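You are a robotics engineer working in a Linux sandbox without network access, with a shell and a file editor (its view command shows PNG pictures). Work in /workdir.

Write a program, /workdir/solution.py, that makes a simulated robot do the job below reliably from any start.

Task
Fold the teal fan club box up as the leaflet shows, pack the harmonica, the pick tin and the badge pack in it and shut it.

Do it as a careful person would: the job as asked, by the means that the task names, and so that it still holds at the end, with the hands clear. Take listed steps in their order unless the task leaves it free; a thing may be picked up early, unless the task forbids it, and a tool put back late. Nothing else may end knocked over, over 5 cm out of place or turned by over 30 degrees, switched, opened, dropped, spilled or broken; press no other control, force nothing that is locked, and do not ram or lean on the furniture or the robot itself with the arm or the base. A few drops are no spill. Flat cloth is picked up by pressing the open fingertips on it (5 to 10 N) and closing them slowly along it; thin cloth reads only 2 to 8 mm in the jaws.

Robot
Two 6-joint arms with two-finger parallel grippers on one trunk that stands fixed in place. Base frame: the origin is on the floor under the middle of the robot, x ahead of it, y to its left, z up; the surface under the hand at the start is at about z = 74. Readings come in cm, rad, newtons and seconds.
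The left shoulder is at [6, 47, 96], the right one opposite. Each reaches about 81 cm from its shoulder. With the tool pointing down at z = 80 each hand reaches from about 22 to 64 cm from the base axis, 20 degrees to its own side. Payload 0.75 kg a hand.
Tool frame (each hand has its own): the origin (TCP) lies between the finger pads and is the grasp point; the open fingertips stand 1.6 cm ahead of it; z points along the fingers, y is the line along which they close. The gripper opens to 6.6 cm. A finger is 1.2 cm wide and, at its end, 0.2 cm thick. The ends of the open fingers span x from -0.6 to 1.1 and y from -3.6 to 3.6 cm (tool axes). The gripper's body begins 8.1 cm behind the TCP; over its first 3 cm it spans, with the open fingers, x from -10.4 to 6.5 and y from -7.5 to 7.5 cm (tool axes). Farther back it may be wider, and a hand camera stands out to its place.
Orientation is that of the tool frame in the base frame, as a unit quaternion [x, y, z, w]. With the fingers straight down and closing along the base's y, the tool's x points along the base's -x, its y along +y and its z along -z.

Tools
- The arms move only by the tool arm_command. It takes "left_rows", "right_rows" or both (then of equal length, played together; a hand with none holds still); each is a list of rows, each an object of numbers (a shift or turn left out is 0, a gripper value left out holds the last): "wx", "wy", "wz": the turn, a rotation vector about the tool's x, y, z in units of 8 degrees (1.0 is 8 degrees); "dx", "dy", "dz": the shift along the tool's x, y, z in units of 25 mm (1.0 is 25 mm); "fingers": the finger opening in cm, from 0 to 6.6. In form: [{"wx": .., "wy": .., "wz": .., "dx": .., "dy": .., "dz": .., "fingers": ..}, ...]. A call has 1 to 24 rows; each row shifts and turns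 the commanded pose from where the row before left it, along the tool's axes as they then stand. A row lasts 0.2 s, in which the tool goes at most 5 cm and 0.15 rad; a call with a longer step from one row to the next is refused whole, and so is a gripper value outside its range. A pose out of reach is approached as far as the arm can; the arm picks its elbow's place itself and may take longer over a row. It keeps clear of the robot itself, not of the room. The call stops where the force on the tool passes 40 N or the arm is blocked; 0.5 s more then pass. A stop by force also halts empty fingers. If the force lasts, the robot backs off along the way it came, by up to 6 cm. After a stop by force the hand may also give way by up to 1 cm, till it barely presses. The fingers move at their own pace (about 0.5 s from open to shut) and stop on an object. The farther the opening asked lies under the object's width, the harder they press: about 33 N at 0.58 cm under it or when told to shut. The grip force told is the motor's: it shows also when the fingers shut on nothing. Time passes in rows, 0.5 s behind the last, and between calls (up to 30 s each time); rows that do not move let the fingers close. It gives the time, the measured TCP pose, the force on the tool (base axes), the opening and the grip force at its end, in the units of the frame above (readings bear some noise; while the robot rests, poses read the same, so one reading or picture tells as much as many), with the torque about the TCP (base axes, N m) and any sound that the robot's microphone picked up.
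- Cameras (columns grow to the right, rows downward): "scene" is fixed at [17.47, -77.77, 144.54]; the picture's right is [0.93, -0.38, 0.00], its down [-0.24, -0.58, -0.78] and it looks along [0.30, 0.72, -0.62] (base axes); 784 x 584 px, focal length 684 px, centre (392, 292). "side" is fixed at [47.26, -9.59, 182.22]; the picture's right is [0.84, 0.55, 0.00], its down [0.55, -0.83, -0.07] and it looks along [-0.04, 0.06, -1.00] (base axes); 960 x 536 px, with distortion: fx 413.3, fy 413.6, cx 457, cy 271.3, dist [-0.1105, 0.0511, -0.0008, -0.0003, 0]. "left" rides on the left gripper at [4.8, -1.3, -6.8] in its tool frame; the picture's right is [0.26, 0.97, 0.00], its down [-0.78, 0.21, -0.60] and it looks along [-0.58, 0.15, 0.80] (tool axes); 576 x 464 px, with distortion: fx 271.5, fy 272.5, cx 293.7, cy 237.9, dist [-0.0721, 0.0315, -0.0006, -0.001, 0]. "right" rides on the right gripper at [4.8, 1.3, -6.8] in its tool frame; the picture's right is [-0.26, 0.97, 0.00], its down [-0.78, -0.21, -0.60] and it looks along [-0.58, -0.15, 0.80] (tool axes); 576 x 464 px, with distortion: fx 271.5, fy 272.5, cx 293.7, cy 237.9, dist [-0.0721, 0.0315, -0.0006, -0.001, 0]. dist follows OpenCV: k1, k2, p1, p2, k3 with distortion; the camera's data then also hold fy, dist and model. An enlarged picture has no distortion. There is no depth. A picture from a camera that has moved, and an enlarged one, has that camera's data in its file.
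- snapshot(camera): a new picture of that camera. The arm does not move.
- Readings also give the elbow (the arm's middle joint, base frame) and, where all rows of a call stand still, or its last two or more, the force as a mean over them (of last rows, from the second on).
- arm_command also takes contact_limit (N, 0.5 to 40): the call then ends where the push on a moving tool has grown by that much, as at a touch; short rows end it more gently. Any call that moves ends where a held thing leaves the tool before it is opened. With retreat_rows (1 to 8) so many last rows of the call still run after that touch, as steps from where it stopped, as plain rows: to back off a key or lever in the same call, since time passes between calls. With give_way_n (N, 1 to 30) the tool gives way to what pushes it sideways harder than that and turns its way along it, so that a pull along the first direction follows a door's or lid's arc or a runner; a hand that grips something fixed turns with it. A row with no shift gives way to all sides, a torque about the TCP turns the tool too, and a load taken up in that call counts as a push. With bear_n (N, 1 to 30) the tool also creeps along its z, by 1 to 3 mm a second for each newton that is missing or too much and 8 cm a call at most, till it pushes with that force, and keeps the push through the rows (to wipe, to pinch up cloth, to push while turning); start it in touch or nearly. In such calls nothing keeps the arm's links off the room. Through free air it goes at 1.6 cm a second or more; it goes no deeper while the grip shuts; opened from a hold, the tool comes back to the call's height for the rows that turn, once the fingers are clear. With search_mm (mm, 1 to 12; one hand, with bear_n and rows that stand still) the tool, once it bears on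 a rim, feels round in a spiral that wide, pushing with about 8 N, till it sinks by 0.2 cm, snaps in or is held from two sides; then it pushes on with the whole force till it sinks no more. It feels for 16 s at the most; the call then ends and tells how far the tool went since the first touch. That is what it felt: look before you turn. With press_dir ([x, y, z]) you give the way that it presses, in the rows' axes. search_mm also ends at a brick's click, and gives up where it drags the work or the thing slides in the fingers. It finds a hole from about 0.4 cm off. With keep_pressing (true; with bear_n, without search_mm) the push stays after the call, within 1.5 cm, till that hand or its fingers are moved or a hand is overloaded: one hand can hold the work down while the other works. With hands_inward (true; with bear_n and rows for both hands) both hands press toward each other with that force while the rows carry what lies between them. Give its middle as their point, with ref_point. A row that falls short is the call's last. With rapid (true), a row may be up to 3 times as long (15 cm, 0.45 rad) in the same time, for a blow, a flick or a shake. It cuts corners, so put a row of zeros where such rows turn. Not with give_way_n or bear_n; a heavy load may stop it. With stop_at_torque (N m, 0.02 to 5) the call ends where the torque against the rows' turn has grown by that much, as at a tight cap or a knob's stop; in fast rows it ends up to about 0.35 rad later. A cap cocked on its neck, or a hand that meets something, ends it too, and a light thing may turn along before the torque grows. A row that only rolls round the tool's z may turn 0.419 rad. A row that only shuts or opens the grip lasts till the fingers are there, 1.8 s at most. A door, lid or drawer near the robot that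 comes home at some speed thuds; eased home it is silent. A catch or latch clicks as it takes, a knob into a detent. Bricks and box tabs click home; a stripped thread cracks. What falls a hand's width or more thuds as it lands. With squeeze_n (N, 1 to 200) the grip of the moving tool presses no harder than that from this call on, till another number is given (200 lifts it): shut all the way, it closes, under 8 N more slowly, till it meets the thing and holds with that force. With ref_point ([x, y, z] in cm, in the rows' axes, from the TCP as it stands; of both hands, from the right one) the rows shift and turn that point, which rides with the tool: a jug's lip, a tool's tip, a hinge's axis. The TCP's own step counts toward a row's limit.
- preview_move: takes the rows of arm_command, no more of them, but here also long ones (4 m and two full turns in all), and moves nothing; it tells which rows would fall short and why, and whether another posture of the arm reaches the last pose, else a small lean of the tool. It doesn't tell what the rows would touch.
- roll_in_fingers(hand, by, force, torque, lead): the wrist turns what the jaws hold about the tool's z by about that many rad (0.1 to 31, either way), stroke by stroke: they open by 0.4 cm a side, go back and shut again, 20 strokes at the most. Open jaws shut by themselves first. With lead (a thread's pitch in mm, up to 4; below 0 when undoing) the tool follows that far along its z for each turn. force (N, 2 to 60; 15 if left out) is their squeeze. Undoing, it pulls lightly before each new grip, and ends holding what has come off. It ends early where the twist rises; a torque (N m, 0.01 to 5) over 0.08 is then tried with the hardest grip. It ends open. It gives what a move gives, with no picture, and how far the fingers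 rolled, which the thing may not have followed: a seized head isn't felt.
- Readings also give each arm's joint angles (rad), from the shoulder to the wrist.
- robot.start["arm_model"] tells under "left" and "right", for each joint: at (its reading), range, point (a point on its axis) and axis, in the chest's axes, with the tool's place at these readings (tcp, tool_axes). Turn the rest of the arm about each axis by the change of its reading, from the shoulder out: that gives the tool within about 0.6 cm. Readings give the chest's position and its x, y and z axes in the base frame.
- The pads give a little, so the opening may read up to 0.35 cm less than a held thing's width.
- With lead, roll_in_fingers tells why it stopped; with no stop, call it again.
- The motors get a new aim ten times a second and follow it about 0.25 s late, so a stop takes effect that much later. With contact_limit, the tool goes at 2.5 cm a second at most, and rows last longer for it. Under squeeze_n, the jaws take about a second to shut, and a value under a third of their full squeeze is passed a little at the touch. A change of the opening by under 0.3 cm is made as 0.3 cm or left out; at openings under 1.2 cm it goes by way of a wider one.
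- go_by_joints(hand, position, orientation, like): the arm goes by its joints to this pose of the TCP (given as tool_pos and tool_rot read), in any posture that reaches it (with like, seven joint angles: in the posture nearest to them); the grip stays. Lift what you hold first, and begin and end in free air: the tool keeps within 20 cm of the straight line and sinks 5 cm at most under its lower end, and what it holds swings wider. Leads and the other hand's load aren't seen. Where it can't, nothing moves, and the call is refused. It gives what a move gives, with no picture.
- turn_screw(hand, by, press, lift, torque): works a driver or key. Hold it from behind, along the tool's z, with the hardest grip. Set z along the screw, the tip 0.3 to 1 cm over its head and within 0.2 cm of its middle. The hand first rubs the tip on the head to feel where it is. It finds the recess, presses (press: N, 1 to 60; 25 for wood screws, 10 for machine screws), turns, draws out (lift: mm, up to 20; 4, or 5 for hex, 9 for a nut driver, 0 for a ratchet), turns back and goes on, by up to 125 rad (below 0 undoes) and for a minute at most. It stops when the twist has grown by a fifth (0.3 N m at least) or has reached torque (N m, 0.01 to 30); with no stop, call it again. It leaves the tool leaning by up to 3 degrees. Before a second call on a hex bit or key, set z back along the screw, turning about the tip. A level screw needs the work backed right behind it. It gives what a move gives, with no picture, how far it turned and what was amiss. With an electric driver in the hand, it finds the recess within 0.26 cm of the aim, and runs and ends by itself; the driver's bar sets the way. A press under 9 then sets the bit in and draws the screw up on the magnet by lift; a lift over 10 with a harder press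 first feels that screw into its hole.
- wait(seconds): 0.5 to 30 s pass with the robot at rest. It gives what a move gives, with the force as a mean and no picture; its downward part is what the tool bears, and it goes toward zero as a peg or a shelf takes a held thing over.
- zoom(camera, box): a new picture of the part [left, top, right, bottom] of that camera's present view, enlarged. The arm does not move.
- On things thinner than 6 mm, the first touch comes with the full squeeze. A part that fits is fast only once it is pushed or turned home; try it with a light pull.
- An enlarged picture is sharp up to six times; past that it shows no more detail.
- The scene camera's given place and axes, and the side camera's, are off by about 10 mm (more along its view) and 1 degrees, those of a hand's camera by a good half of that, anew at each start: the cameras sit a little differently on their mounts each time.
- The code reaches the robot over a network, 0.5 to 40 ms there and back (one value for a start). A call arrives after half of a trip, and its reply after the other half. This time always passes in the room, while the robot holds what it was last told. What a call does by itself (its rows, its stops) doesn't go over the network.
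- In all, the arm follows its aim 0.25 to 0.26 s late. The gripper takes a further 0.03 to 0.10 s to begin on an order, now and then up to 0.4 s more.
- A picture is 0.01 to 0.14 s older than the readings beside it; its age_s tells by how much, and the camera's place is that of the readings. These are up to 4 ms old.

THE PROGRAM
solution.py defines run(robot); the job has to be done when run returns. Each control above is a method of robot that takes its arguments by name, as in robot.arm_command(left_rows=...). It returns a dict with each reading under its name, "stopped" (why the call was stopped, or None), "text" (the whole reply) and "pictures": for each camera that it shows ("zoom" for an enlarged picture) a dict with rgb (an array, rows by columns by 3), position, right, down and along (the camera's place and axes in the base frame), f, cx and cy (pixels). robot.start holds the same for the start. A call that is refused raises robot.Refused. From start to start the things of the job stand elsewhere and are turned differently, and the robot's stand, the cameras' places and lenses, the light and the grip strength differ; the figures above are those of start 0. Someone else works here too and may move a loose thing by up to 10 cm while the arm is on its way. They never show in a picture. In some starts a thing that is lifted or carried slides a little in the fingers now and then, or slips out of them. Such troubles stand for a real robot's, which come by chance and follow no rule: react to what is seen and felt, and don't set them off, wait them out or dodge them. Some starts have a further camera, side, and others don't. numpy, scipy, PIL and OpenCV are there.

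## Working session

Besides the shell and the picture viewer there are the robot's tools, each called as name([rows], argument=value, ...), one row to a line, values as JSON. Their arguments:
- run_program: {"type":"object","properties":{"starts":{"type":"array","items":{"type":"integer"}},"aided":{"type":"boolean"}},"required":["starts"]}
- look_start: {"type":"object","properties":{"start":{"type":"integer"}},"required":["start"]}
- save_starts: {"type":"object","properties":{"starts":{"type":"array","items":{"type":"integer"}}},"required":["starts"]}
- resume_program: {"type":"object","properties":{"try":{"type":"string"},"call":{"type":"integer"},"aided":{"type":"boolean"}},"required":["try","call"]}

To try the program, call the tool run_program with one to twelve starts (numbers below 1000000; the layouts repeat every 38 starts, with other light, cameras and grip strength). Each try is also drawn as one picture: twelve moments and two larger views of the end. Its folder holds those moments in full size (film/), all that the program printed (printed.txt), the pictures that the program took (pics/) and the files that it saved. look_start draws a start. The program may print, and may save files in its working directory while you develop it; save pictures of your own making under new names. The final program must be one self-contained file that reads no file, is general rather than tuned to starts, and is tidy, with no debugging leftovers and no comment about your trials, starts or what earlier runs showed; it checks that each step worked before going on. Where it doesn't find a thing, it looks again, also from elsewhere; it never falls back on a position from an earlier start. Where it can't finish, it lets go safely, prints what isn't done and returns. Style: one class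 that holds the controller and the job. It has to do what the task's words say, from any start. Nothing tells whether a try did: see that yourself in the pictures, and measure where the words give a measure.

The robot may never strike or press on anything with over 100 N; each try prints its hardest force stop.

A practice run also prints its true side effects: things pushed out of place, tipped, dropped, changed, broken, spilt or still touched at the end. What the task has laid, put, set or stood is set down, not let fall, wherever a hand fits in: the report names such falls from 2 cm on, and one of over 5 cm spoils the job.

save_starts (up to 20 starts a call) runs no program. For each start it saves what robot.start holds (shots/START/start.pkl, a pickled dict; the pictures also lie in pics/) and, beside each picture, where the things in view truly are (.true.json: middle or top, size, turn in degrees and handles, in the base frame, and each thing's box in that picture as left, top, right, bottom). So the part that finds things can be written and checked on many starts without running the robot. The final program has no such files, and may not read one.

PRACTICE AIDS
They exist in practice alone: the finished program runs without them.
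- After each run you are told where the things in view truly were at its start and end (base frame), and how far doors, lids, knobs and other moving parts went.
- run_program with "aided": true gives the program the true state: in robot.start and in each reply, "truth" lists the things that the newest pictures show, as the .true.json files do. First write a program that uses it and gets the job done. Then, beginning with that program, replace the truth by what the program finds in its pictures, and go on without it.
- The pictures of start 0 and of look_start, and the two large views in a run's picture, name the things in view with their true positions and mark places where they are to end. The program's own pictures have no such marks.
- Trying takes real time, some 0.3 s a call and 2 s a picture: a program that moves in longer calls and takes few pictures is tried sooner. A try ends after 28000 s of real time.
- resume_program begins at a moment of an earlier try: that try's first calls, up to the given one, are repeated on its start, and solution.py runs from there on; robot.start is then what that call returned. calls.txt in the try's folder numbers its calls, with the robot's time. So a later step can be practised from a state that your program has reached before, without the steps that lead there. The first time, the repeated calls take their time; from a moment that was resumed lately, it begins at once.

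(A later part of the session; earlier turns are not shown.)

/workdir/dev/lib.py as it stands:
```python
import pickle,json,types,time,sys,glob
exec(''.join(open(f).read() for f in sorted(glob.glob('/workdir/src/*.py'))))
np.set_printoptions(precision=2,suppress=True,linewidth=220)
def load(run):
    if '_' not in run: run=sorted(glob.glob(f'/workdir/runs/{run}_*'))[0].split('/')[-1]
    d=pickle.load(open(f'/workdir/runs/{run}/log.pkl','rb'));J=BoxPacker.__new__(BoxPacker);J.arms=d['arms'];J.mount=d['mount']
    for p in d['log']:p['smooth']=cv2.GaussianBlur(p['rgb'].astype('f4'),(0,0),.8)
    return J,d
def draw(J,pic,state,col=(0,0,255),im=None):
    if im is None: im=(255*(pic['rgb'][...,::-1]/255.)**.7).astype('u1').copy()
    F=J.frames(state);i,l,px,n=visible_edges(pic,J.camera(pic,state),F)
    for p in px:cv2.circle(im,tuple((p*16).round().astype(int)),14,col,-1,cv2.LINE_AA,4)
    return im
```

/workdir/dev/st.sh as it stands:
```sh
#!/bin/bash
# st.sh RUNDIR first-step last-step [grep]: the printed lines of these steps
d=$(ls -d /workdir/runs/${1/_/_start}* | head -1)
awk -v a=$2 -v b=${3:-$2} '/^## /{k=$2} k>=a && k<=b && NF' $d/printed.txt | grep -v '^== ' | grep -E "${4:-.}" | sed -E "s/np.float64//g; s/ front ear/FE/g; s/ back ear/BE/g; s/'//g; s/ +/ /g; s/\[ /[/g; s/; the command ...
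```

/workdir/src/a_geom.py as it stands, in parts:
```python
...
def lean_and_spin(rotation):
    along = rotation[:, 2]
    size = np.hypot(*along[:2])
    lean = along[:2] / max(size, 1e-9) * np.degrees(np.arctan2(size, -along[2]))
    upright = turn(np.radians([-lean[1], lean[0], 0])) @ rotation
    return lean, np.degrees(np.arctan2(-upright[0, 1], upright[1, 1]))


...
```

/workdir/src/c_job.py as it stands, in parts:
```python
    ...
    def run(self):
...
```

View /tmp/a.png

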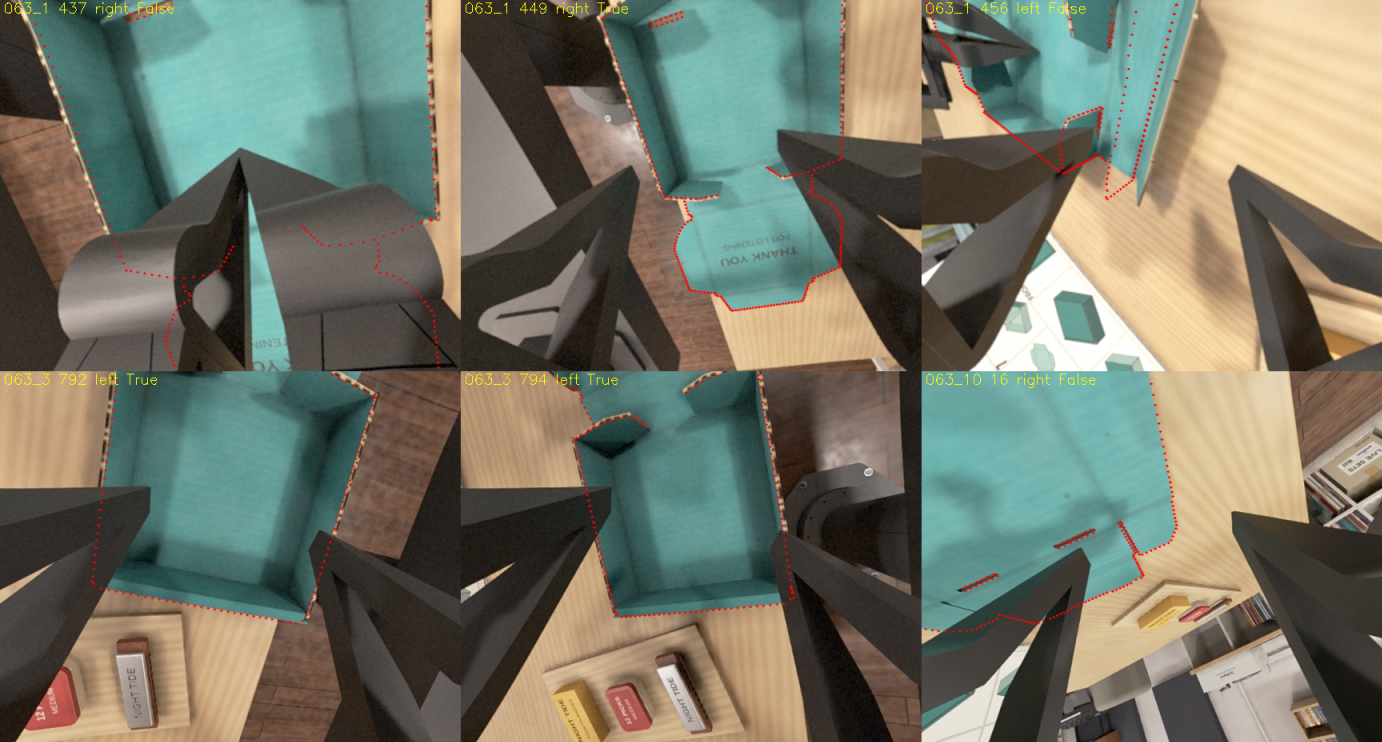

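```bash
cd /workdir; cat > /tmp/m.py <<'E'
import sys;sys.path.insert(0,'/workdir/dev')
from lib import *
for r,cs in (('063_start8',(48,73)),('063_start11',(106,))):
    J,d=load(r)
    print(np.degrees(J.arms['right']['range']).round().T)
    for i,m in enumerate(d['moves']):
        if m[0]+1 in cs or m[0] in cs:
            n,h,aim,sl,q,T,C,F=m;print(n,np.degrees(aim).round(),np.degrees(q).round(),T[:3,3],lean_and_spin(T[:3,:3]))
for r in ('063_start8','063_start11'):
    print(r)
    import subprocess;print(subprocess.run(f"grep -E 'NOTE|reach' runs/{r}/printed.txt | cut -c1-330 | head -7",shell=True,capture_output=True,text=True).stdout)
E
python3 /tmp/m.py; dev/st.sh 063_8 1 1 | sed -n '14,22p' | cut -c1-200;  dev/st.sh 063_11 4 4 | head -8 | cut -c1-200
```

```text
[[-175. -104.    2. -175. -105. -175.]
 [ 175.   70.  178.  175.  126.  175.]]
47 [ 39.  47.  75.   5.  59. -87.] [ 39.  47.  75.   5.  59. -87.] [ 44.76 -13.85  76.05] (array([-3.67,  2.37]), np.float64(123.48394077058623))
72 [ 39.  46.  77.   5.  58. -87.] [ 39.  46.  77.   4.  58. -87.] [ 44.35 -14.27  76.04] (array([-3.64,  1.95]), np.float64(123.48394077058623))
[[-175. -104.    2. -175. -105. -175.]
 [ 175.   70.  178.  175.  126.  175.]]
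105 [ 38.  47.  76.   2.  56. -84.] [ 38.  47.  75.   2.  57. -84.] [ 46.2  -14.66  75.92] (array([-0.48,  1.72]), np.float64(121.43434284897708))
063_start8
   NOTE call 48 right hand out of reach, approached as far as the arm can: row 11 (row 11: the arm can't take that pose from this posture; short by 0.4 cm and 0.07 rad)
fold up the far side: a pose was out of reach
   NOTE call 73 right hand out of reach, approached as far as the arm can: row 11 (row 11: the arm can't take that pose from this posture; short by 0.4 cm and 0.07 rad)
fold up the far side: a pose was out of reach
fold up the far side: the right hand cannot reach [ 42.7 -15.8  76.6]

063_start11
   NOTE call 106 right hand out of reach, approached as far as the arm can: row 11 (row 11: the arm can't take that pose from this posture; short by 0.4 cm and 0.035 rad)
fold up the far side: a pose was out of reach
   NOTE call 109 right hand out of reach, approached as far as the arm can: row 1 (row 1: the arm can't take that pose from this posture; short by 0.0 cm and 0.052 rad)
fold up the far side: a pose was out of reach
   NOTE call 134 right hand out of reach, approached as far as the arm can: row 11 (row 11: the arm can't take that pose from this posture; short by 0.3 cm and 0.035 rad)
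fold up the far side: a pose was out of reach
   NOTE call 316 right hand out of reach, approached as far as the arm can: row 1 (row 1: the arm can't take that pose from this posture; short by 0.0 cm and 0.052 rad)

 recovered 86 (35.8,-20.9,39,0) {far: 25.8} aim [-2.98 -1.98 16 ] is [-2.93 -2.03 15.92] F [0 -1 3.] w 6.6 0.0
 est [36.3 -21.4 38.8] {far: (22,2)}
fold up the far side: the box is not as expected
 hitch 89 (35.8,-20.9,39,0) aim [-0 -4 7.] is [-0.02 -3.96 6.86] F [1 0 2.] w 6.6 0.1
 recovered 101 (35.8,-20.9,39,0) aim [-2.98 -1.98 16 ] is [-3.03 -2.08 15.91] F [1 -0 2.] w 6.6 0.0
 est [36.3 -21.4 38.8]
 slide 104 (35.8,-20.9,39,0) aim [-0.01 -4.01 7 ] is [0.04 -4.05 6.99] F [2 -0 3.] w 6.6 0.1
fold up the far side: the right hand cannot reach [42.7 -15.8 76.6]
 hitch 114 (35.1,-21.6,40,0) {far: 77.2} aim [8.79 -0.1 2.33] is [8.67 0.08 1.82] F [5 -0 10.] w 3.93 6.5
## 4 crease the inner wall
 seen inner 294 (41.2,-21,-1,0) aim [0.21 10.18 11 ] is [0.22 10.14 10.91] F [8 6 -2.] w 6.59 0.0
 est [41.1 -21.4 -1.5] {inner: (3,1),farFE: (0,0),farBE: (0,0)}
 STOPPED call 302 stopped in row 3 (right hand): the force on the tool passed its limit at 40 N 
 NOTE call 316 right hand out of reach,approached as far as the arm can: row 1 (row 1: the arm cant take that pose from this posture; short by 0.0 cm and 0.052 rad)
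crease the inner wall: a pose was out of reach
 hitch 317 (41.4,-20.8,-2,0) aim [0.84 17.97 0.04] is [1.73 17.48 0.24] F [2 3 1.] w 6.59 0.0
 recovered 329 (41.4,-20.8,-2,0) aim [-3 -1.97 16 ] is [-2.99 -2.04 16 ] F [1 1 3.] w 6.59 0.1
```

```bash
cd /workdir && wc src/*.py && cat src/c_job.py | head -520
```

```text
  381  2214 16585 src/a_geom.py
  469  2724 24861 src/b_core.py
  818  4614 40731 src/c_job.py
 1668  9552 82177 total

    # ------------------------------------------------------------ looking

    def look(self, camera):
        """Correct the estimate by a new picture, also where the box has been shifted a little."""
        picture = self.snap(camera)
        for shift in (0, 1.2, 2.5):
            self.loosen_box(shift, 2.5 * shift)
            if self.track(picture):
                return picture
        raise Hitch("the box is not as expected")

    def tip(self, hand, side=0):
        """Box-frame place of the fingertip on that side of the tool, or of the point between both."""
        return carry(inverse(self.box()) @ self.tool(hand), (0.25, side * self.width(hand) / 2, TIP))

    def clear_height(self, start, end):
        """The height at which a TCP passes over the card from one place to another."""
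        own = self.frames()[EDGE_PANEL]
        card = np.einsum("nij,nj->ni", own[:, :3, :3], EDGE_PLACE) + own[:, :3, 3]
        gaps = np.linalg.norm(card[:, None, :2] - np.linspace(start, end, 12)[:, :2], axis=2).min(1)
        return np.max(card[gaps < 7, 2] + 2.2, initial=TABLE + 9) + TIP

    def hop(self, hand, pose, fingers=None):
        """Go to a pose by way of a height that is clear of the box."""
        way = [self.tool(hand), pose.copy()]
        height = self.clear_height(way[0][:3, 3], pose[:3, 3])
        if np.linalg.norm(way[0][:2, 3] - pose[:2, 3]) < 1 and abs(rotvec(way[0][:3, :3] @ pose[:3, :3].T)).max() < 0.1:
            way = []
        else:
            self.learnt[hand] = np.zeros((2, 6))
        for point in way:
            point[2, 3] = max(point[2, 3], height)
        self.move(hand, way + [pose], fingers=fingers, rest=1)

    def park(self, hand):
        sign = 1 if hand == "left" else -1
        home, high = frame(attitude((0, 0), -20 * sign), (30, 32 * sign, 100)), self.tool(hand)
        if np.linalg.norm(high[:3, 3] - home[:3, 3]) > 3:
            high[2, 3] = max(high[2, 3], TABLE + 16, self.clear_height(high[:3, 3], home[:3, 3]))
            self.move(hand, [high, home])
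            self.synchronise(hand)

    def inspect(self, hand, spot, spin, lean=(0, 0), height=11):
        self.hop(hand, self.place((*spot, height), lean, spin), OPEN)
        return self.look(hand)

    def measure(self, hand, names, views):
        """Look from one view (spot, spin, lean) after another till these folds have been seen."""
        for view in views:
            self.inspect(hand, *view)
            if max(map(self.doubt, names)) < 4:
                return True
        return False

    def study(self, hand, views):
        """Learn an arm's errors by seeing the box from several postures."""
        x, y = self.state[:2]
        for ahead, aside, z, lean, spin in views:
            pose = frame(attitude(lean, spin), (np.clip(x + ahead, 30, 42), y + aside, z))
            if self.reaches(hand, pose):
                self.move(hand, [pose], fingers=OPEN, rest=2)
                self.look(hand)
        self.sight_fingers(self.snap(hand))

    def find_blank(self):
        pictures = [self.label(name, self.robot.start["pictures"][name]) for name in self.fixed_cameras + list(HANDS)]
        self.locate_box(pictures, np.arange(-84, 85, 3))
        for picture in pictures:
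            self.track(picture)
        for hand in HANDS:
            self.synchronise(hand)

    def study_right(self):
        self.park("left")
        self.study("right", [(-6, -6, 88, (0, 0), 0), (-6, 4, 86, (15, 15), -60), (-4, -12, 84, (25, -10), 40),
                             (-8, -2, 84, (-10, 20), 110), (-4, -14, 88, (0, 0), 170), (-8, 6, 83, (0, 30), 60)])

    def study_left(self):
        self.bring(40, -21)
        self.park("right")
        self.study("left", [(-8, 22, 90, (5, -10), -50), (-4, 20, 87, (25, -20), 20), (-8, 18, 86, (0, -35), -100),
                            (-8, 20, 88, (15, -15), -170), (-8, 16, 85, (30, -25), -50)])
        self.park("left")

    # ------------------------------------------------------------ holding and moving the box

    def bear_on(self, hand, pose, press):
        """Come down onto the card with the tool at pose, and bear on it."""
        self.move(hand, [frame(origin=0.6 * Z) @ pose], pace=1.5, rest=1)
        self.settle(hand, 0.15)
        self.pin(hand, pose, press)

    def hold_down(self, hand, spot, lean, spin):
        """Pin the box to the table with the shut fingers, as hard as the force limit safely allows."""
        if not self.holding[hand]:
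            self.hop(hand, self.place((*spot, 6), lean, spin), 0)
            self.look(hand)
            self.bear_on(hand, self.place((*spot, 0.25), lean, spin), 10)
            pose, press = self.holding[hand]
            self.pin(hand, pose, press + np.clip(27 - self.load(hand), -5, 12))

    def lift_off(self, hand, height=8):
        pose = self.tool(hand)
        self.move(hand, [frame(origin=0.6 * Z) @ pose], pace=0.5)
        self.move(hand, [frame(origin=height * Z) @ pose])

    def draw_back(self, hand, length=8):
        self.move(hand, [self.tool(hand) @ frame(origin=-length * Z)], 1.5)

    def slide(self, goal):
        """Press the open right fingertips on the floor and slide the blank near a place."""
        for attempt in range(6):
            away = (carry(self.box(), (0, -4, 0)) - self.arms["right"]["points"][0])[:2] @ self.box()[:2, :2]
            lean = unit(away) * np.clip(2 * (np.linalg.norm(away) - 47), 0, 28)
            self.inspect("right", (0, -4), 90, lean, 7)
            start, way = self.state[BOX].copy(), goal - self.state[:2]
            self.note("slide")
            if np.linalg.norm(way) < 2 + attempt / 2:
                return
            hold = self.place((0, -4, 0.15), lean, 90)
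            self.bear_on("right", hold, 8)
            landed = self.tool("right")[:2, 3]
            shares = np.linspace(0, 1, 9)[1:, None] ** (1, 0.6 if way[1] < 0 else 1.6)
            self.move("right", [frame(origin=(*share * way, 0)) @ hold for share in shares], 1.0,
                      press=8, push=6 * unit(way) @ self.box()[:2, :2], rest=1, may_stop=True)
            self.state[:2] = start[:2] + self.tool("right")[:2, 3] - landed
            self.note("slid")
            self.loosen_box(1.2, 5)
            self.lift_off("right", 4)
        raise Hitch("the blank could not be slid into reach")

    def panel(self, name, angles):
        """A panel's frame within the box frame, with some fold angles changed."""
        state = self.state.copy()
        for crease, angle in angles.items():
            state[3 + CREASES.index(crease)] = angle
        return inverse(self.box()) @ self.frames(state)[NAMES.index(name)]

    def on_panel(self, name, angles, point, spin):
        """The pose in which the jaws lie along a panel, the fingertips at a point of the flat blank."""
        upright = rot(PANELS[name][2], -90) @ attitude((0, 0), spin)
        return self.box() @ self.panel(name, angles) @ frame(upright, (*point, 0)) @ frame(origin=(-0.25, 0, -TIP))

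    def on_side(self, name, angle=87):
        return self.on_panel(name, {name: angle}, (SIGN[name] * 10.5, -0.5), 90)

    def pinch_side(self, name, squeeze):
        """From just above a standing side, take it between the right jaws.  Gives the pose in the box frame."""
        hold = self.on_side(name)
        self.move("right", [hold], 1.5, rest=1)
        self.settle("right")
        self.grip("right", 0, 6, squeeze_n=squeeze)
        return inverse(self.box()) @ hold

    def view_side(self, name):
        self.hop("right", frame(origin=6 * Z) @ self.on_side(name), OPEN)
        self.look("right")

    def steer(self, goal, name):
        """Pinch a standing side with the right hand and bring the box to a place."""
        for attempt in range(6):
            self.view_side(name)
            start = self.state[BOX].copy()
            if (abs(goal - start) < np.multiply((0.8, 0.8, 2.5), 1 + attempt / 3)).all():
                return
            hold = self.pinch_side(name, 25)
            shares = np.linspace(0, 1, 9)[1:, None] ** (1, 0.6 if goal[1] < start[1] else 1.6, 1)
            self.move("right", [self.box(start + share * (goal - start)) @ hold for share in shares], 1.0, rest=2)
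            self.settle("right", 0.2)
            self.note("steered")
            self.state[BOX] = goal
            self.loosen_box(0.8, 3)
            self.grip("right", 4)
            self.lift_off("right", 5)
        raise Hitch("the box could not be brought into reach")

    def bring(self, x, y):
        """Bring the box to a place where the hands can work on it; once a side stands, square to the robot."""
        if (abs((x, y, 0) - self.state[BOX]) < (1.3, 1.3, 4)).all():
            return
        for hand in HANDS:
            if self.holding[hand]:
                self.lift_off(hand, 9)
        self.park("left")
        standing = [name for name in SIDES if self.fold(name) > 55]
        if standing:
            self.steer(np.array([x, y, 0]), standing[0])
        else:
            self.slide(np.array([x, y]))

    # ------------------------------------------------------------ folding with one hand

    def astride(self, spot, out, spin, roll, width):
        """The pose with the inner fingertip on a spot; a positive roll lifts the finger that lies towards out."""
        inner = -np.sign(polar(spin + 90) @ out)
        part = (0.25, inner * (width / 2 + 0.25 * (roll > 0)), TIP)
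        return self.place((*(spot - 0.25 * (roll > 0) * out), self.ground - 0.004 * max(roll, 0)), roll * out, spin, part)

    def land_astride(self, spot, out, spin, tilt, opening, aside=0):
        """Set one right fingertip on the card and the other beyond the panel that is to be folded."""
        def above(height):
            return frame(origin=height * Z) @ self.astride(spot + aside * out, out, spin, tilt, opening)

        self.ground = 0.15
        self.hop("right", above(4 + 2 * aside), opening)
        self.look("right")
        if aside:
            self.move("right", [above(2.5)], 1.5)
        self.bear_on("right", self.astride(spot, out, spin, tilt, opening), 10)
        self.ground = np.clip(self.tip("right", -np.sign(polar(spin + 90) @ out))[2], -0.4, 0.5)

    def bear_astride(self, spot, out, spin, roll, width, pace, fingers=None, **options):
        """Move astride while the inner fingertip pins the card, and keep the push well under the force limit."""
        arrived = self.move("right", [self.astride(spot, out, spin, roll, width)], pace, fingers, 1,
                            press=10, push=-4 * out, firm=True, may_stop=True, **options)
        self.ground += np.clip((self.load("right") - 21) / 45, -0.15, 0.25) if arrived else 0.2

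    def pinch_and_roll(self, out, spin, span, angle, most, limit):
        """Shut the jaws on a panel's edge, roll about the inner fingertip and let go.  Gives the angle reached."""
        inner = -np.sign(polar(spin + 90) @ out)
        opening, squeeze = (span - 0.5) * (angle < 4), 6 if angle < 25 else 12
        self.grip("right", opening, 7, squeeze_n=squeeze)
        self.note("closed")
        spot, width = self.tip("right", inner)[:2], self.width("right")
        if self.squeeze("right") < 2 or width < 0.12:
            return None
        angle = 82 if width < 1 else max(angle + 6, np.degrees(np.arccos(min(1, width / span))))
        roll = np.clip(limit - angle, 5, most)
        self.bear_astride(spot, out, spin, 0, width, 0.8)
        self.grip("right", opening, 2, squeeze_n=squeeze + 3)
        self.bear_astride(spot, out, spin, roll, width, 0.8)
        self.note("rolled")
        if self.squeeze("right") < 2 or self.width("right") < 0.12:
            angle = None
        spot, width = self.tip("right", inner)[:2] + 0.25 * out, self.width("right")
        wide = min(OPEN, max(width + 1, span * polar(springback((angle or 0) + roll))[0] + 1.5))
        self.move("right", [self.astride(spot, out, spin, roll / 2, width)], 1.2, press=8, may_stop=True)
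        self.move("right", [self.astride(spot, out, spin, max(0, roll / 2 - 4), wide), self.astride(spot, out, spin, 0, wide)],
                  1.2, wide, press=8, may_stop=True)
        return angle and angle + roll

    def let_go_and_see(self, name, angle, spread, crease, out, spin):
        self.loosen_box(1.2, 3)
        self.expect(name, angle, spread)
        self.lift_off("right")
        self.synchronise("right")
        self.measure("right", [name], [(crease - 4 * out, spin), (crease - 7 * out, spin, 15 * out), (crease, spin, -10 * out)])
        self.note("seen " + name)
        self.est()

    def ratchet(self, name, crease, out, spin, span, goal, inset, station):
        """With the right hand alone, work a panel up off the table till it rests at about goal degrees or more."""
        for tilt in (-2.2, -2.8, -1.7, -2.2, -3.4, -2.2, -1.2, -2.8, -2.2, -4):
            if self.doubt(name) < 4 and self.fold(name) > goal - 4:
                return
            if np.linalg.norm(self.state[:2] - station) > 4:
                self.bring(*station)
            angle = self.fold(name)
            self.land_astride(crease - inset * out, out, spin, tilt * (angle < 4), min(OPEN, span + inset + 0.5))
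            for most in (24, 48, 48, 48, 48)[int(angle >= 4):]:
                reached = self.pinch_and_roll(out, spin, span, angle, most, goal / 0.6 + 30)
                angle = springback(reached) if reached else angle
                if not reached or angle >= goal:
                    break
            self.grip("right", OPEN)
            self.let_go_and_see(name, angle, 14, crease, out, spin)
        raise Hitch(f"the {name} panel could not be raised")

    def crimp(self, name, crease, out, span, least):
        """With one fingertip pinning the card, bend a standing panel right over with the other, and hold it there."""
        spot, aside = crease - 0.88 * span * out, 0.25 * span
        self.land_astride(spot, out, 90, 0, OPEN, aside)
        for roll in (12, 30):
            self.bear_astride(spot, out, 90, roll, OPEN, 1.0)
        self.note("leant")
        for opening in np.linspace(5.9, least, 8):
            self.bear_astride(spot, out, 90, 30, opening, 0.3, opening, squeeze_n=12)
            self.note("crimp", "right", opening < least + 0.1)
            if self.squeeze("right") > 5 and opening < 0.75 * span:
                break
        self.dwell()
        self.ground += 0.3
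        for opening in (4.5, OPEN):
            self.move("right", [self.astride(spot, out, 90, 12 * (OPEN - opening), opening)], 0.8, opening, may_stop=True)
        self.let_go_and_see(name, 78, 7, crease, out, 90)

    def stand_up(self, name, crease, span, station):
        """Fold a side or a wing till it stays nearly upright."""
        out = np.sign(crease) * (1, 0)
        for tries, good in enumerate((82, 82, 79, 77, 75)):
            if self.doubt(name) < 4 and self.fold(name) > good:
                return
            self.bring(*station)
            self.ratchet(name, crease, out, 90, span, 56, 1.1, station)
            self.crimp(name, crease, out, span, (0.47 if name in SIDES else 0.43) * span - 0.25 * min(tries, 2))
        raise Hitch(f"the {name} panel does not stay upright")

    def raise_side(self, name):
        x = 40 if name == "near" else 36 + 0.12 * max(0, -self.state[2])
        self.stand_up(name, np.array([8.15 * SIGN[name], 0]), 5.0, (x, -21.5))

    def raise_wing(self, side):
        self.stand_up(side + " wing", np.array([7.82 * SIGN[side], -21.5]), 4.05, (40.5, -11))

    def crease_inner_wall(self):
        self.bring(40, -21)
        self.ratchet("inner", np.array([0.5, 14.32]), Y[:2], 0, 4.78, 31, 0.3, (40, -21))

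    def crease_flap(self):
        self.bring(40.5, -11)
        self.ratchet("flap", np.array([0, -29.8]), -Y[:2], 0, 4.15, 55, 1.1, (40.5, -11))

    def straighten(self, name):
        """Pinch a side and bring it back upright."""
        self.view_side(name)
        self.pinch_side(name, 15)
        self.move("right", [self.on_side(name, 99)], 0.8, rest=2)
        self.grip("right", 3)
        self.lift_off("right", 7)
        self.note("straight")
        self.loosen_box(0.4, 1.5)
        self.expect(name, 81, 4)

    # ------------------------------------------------------------ folding with both hands

    def touching(self, panel, point, depth, lean, spin, finger=0, opening=0):
        """The pose in which the last depth cm of a finger (0: both, shut) touch a panel's outer face, the tip over point."""
        normal = attitude(lean, spin).T @ panel[:3, 2]
        corners = np.array([(a * (0.5 + 0.37 * t), b, -t) for t in (0, depth) for a in (-1, 1)
                            for b in (np.multiply((0.1 * t, 0.2 + 0.44 * t), finger) if finger else
                                      np.multiply((-1, 1), 0.2 + 0.44 * t))])
        return self.place(carry(panel, (*point, -HALF - (corners @ normal).max())), lean, spin,
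                          (0.25, finger * opening / 2, TIP))

    def fold_ear(self, side, end):
        """Push an ear round with one fingertip, low down so that its side stays upright."""
        name, sign, way, opening = f"{side} {end} ear", SIGN[side], SIGN[end], 3.4
        if end == "back":
            hand, tries, rest = "right", (141, 146, 150), 60
            views = [((sign * 5, -5), -90, (0, 12)), ((sign * 2, -3), -90, (10 * sign, 12))]
        else:
            hand, tries, rest = "left", (143, 147, 151), 52
            views = [((sign * 5, 13), 20, (15, -28)), ((sign * 3, 15), 90, (15, -28))]

        def at(angle):
            stretch = np.interp(angle, (35, 85), (0, 1)) * (name == "far front ear")
            return self.touching(self.panel(name, {name: angle}), (sign * (9.0 + stretch), way * 12.7), 2.5,
                                 (15 * stretch, -34 * way), -90 * way + sign * way * np.clip(angle - 100, 0, 33), sign * way, opening)

        for last in tries:
            first = self.fold(name)
            aside = 1.8 * self.box()[:3, :3] @ (polar(first) * (sign, way) @ [X, Y])
            self.hop(hand, frame(origin=8 * Z + aside) @ at(first), opening)
            self.look(hand)
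            self.move(hand, [frame(origin=5 * Z + aside) @ at(first)], 1.5, rest=1)
            self.settle(hand, 0.2)
            self.move(hand, [frame(origin=aside) @ at(first)], 1.5, rest=1)
            self.move(hand, [at(angle) for angle in np.linspace(first, last, 13)], 1.0, rest=1)
            self.dwell()
            self.note("pushed", hand)
            self.move(hand, [at(angle) for angle in np.linspace(last, 45, 5)[1:]], 1.5)
            self.lift_off(hand, 7)
            self.loosen_box(0.3, 1.5)
            self.expect(name, 55, 20)
            self.expect(side, self.fold(side), 3)
            seen = self.measure(hand, [name], views)
            self.note("ear", hand)
            self.est()
            if seen and self.fold(name) > rest:
                return
        raise Hitch(f"the {name} does not stay folded in")

    def fold_ears(self, end):
        """One hand pins the box while the other folds both ears at one end."""
        if end == "back":
            self.bring(39, -20)
            self.hop("right", self.place((0, -10, 14), (0, 10), -90))
            self.hold_down("left", (0, 11.2), (12, -30), 0)
        else:
            self.bring(35.5, -20)
            self.hold_down("right", (0, -4), (0, 20), -90)
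        for side in SIDES:
            if self.doubt(f"{side} {end} ear") > 4 or self.fold(f"{side} {end} ear") < 70:
                self.fold_ear(side, end)
        self.lift_off("left" if end == "back" else "right", 9)
        self.park("left")

    def jaw(self, v, w, lean, opening, side):
        """The left hand's pose, jaws across the front wall, with the inner (side -1) or outer fingertip at v, w."""
        return self.place((0, v, w), (0, -lean), 0, (0.25, side * opening / 2, TIP))

    def raise_front(self):
        """Take the inner wall by its faces and lift the front wall with it, then push that upright from behind."""
        def on_arc(front):
            return (8.66, 0) + 5.66 * polar(front) + 2.8 * polar(54)

        self.bring(35.5, -20)
        self.hold_down("right", (0, -3), (0, 25), -90)
        self.hop("left", self.jaw(*on_arc(0) + 8 * polar(54), 36, 0, 0), OPEN)
        self.look("left")
        self.move("left", [self.jaw(*on_arc(0), 36, 0, 0)], 1.2, 5.4, 1)
        self.grip("left", 0, 6, squeeze_n=14)
        self.note("pinched", "left")
        self.move("left", [self.jaw(*on_arc(front), 36, 0, 0) for front in range(10, 61, 10)], 0.8, rest=1)
        self.note("lifted", "left")
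        arc = [self.jaw(*(8.66, 0) + 4.0 * polar(angle), 36, OPEN, 1) for angle in range(15, 106, 10)]
        self.grip("left", 3, 1)
        self.move("left", [self.jaw(v, w, 36, OPEN, 1) for v, w in ((17.5, 4), (17, 1.4), (14.5, 0.8))], 1.2, OPEN)
        self.move("left", arc, 1.0, rest=1)
        self.note("up", "left")
        self.move("left", arc[:1:-1] + [self.jaw(*(8.66, 0) + 16 * polar(42), 36, OPEN, 1)], 1.5)
        self.lift_off("right", 4)
        self.expect("front", 45, 12)
        self.expect("inner", 32, 10)
        self.expect("top", 2, 2)
        for side in SIDES:
            self.expect(side, self.fold(side) - 4, 6)
            self.expect(side + " front ear", 82, 4)
        seen = self.measure("left", ["front", "inner"], [((-3, 19), 0, (15, -25)), ((3, 19), 90, (10, -25))])
        self.note("raised", "left")
        self.est()
        if not seen or self.fold("front") < 30:
            raise Hitch("the front wall does not stay up")

    def roll_inner_wall(self):
        """Roll the inner wall over the ears with one left fingertip, while the other stays behind the front wall."""
        def spot(front, top, inner):
            return carry(self.panel("inner", {"front": front, "top": top, "inner": inner}), (0, 18.2, -HALF))[1:]

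        def jaw(tip, lean, opening, aside=0):
            return self.place((-3.9, *tip), *lean_and_spin(rot(X, -lean) @ attitude((aside, 0), 0)), (0.25, -opening / 2, TIP))

        self.hold_down("right", (0, -5), (0, 25), -90)
        first = spot(*(self.fold(name) for name in ("front", "top", "inner")))
        self.hop("left", jaw(first + (3, 3), 42, 5.3), 5.3)
        self.look("left")
        self.est()
        self.move("left", [jaw(first + (1.5, 0), 42, 5.3)], 1.0, rest=1)
        self.settle("left", 0.15)
        for angles in ((60, 2, 35), (80, 3, 38), (87, 5, 46), (89, 10, 65), (90, 11, 85), (90, 11, 100), (90, 11, 116),
                       (90, 22, 120), (90, 35, 120), (90, 47, 121), (90, 56, 121)):
            tip = spot(*angles)
            span = (9.2, 1.4) - tip
            lean, opening = np.clip(np.degrees(np.arctan2(-span[1], span[0])), 0, 42), min(5.3, np.linalg.norm(span))
            self.move("left", [jaw(tip, lean, opening)], 0.6, opening, 2, 3 * (sum(angles) > 180), squeeze_n=200, may_stop=True)
            self.note(f"roll {angles}", "left", angles[1:] in ((5, 46), (11, 100), (35, 120)))
        self.move("left", [jaw((7.75, 1.5), 0, 1.2)], 0.6, 1.2, 2, may_stop=True)
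        self.move("left", [jaw((7.75, 1.5), 0, 1.2, 20)], 0.6, 1.2, 2, may_stop=True)
        self.note("pinched", "left")
        self.expect_front(52, 122, 2)
        self.loosen_box(0.2, 0.6)
        self.lift_off("right", 9)

    def expect_front(self, top, inner, spread):
        for name, angle in (("front", 89.5), ("top", top), ("inner", inner), ("near", 88.5), ("far", 88.5),
                            ("near front ear", 89.6), ("far front ear", 89.6)):
            self.expect(name, angle, spread)

    def press_ridge(self, u, v, lean, presses):
        """Bear down on the top of the front wall with the shut right fingers."""
        def at(w):
            return self.place((u, v, w), lean, -90)

        self.move("right", [at(7)], 1.5, 0, 1)
        self.move("right", [at(6.2)], 1.5, rest=1)
        self.settle("right")
        for press in presses:
            self.move("right", [at(5.05)], 0.5, rest=2, press=press, may_stop=True)
            self.note(f"press {press}")
            if self.tip("right")[2] < 4.6:
                break

    def lock_front(self):
        """Roll the inner wall in, hold it against the ears, and press its tabs into their slots."""
        self.bring(35, -10)
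        for side in SIDES:
            self.straighten(side)
        self.checkpoint("straight")
        self.roll_inner_wall()
        self.checkpoint("rolled")
        self.clicks = 0
        pinch = self.tool("left")
        for v, squeeze in ((8.4, 8), (8.4, 12), (8.15, 6), (8.6, 10), (8.3, 20), (8.0, 10)):
            self.move("right", [self.place((6, 0, 8), (-28, 30), -90)], fingers=OPEN, rest=1)
            self.look("right")
            self.grip("left", 0, 4, squeeze_n=squeeze)
            self.pin("left", pinch, 7)
            self.press_ridge(5.8, v, (-28, 30), (3, 12, 19))
            self.draw_back("right", 2)
            if self.clicks:
                break
        self.move("right", [self.place((6, 0, 8), (-28, 30), -90)], 1.5)
        self.park("right")
        self.grip("left", 5)
        self.draw_back("left")
        self.park("left")
        self.note("locked")
        if not self.clicks:
            raise Hitch("the tabs did not click into their slots")
        self.expect_front(80, 99.5, 0.5)
        self.loosen_box(0.6, 1.5)

    def seat_front(self):
        self.inspect("right", (0, 4), -90, (0, 12), 10)
        self.press_ridge(0, 8.05, (0, 12), (3, 14, 22))
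        self.dwell()
        self.lift_off("right")
        self.note("seated")
        self.expect_front(92, 87.5, 0.5)
        self.loosen_box(0.4, 1)

    def raise_back(self):
        """Take the flap by its faces and swing the lid and the back wall up with it."""
        def at(back):
            flap = np.interp(back, (0, 50, 88), (first, 66, 30))
            return self.on_panel("flap", {"back": back, "lid": back / 11, "flap": flap}, (-2, -31.8), 0)

        self.bring(35, -10)
        self.park("right")
```

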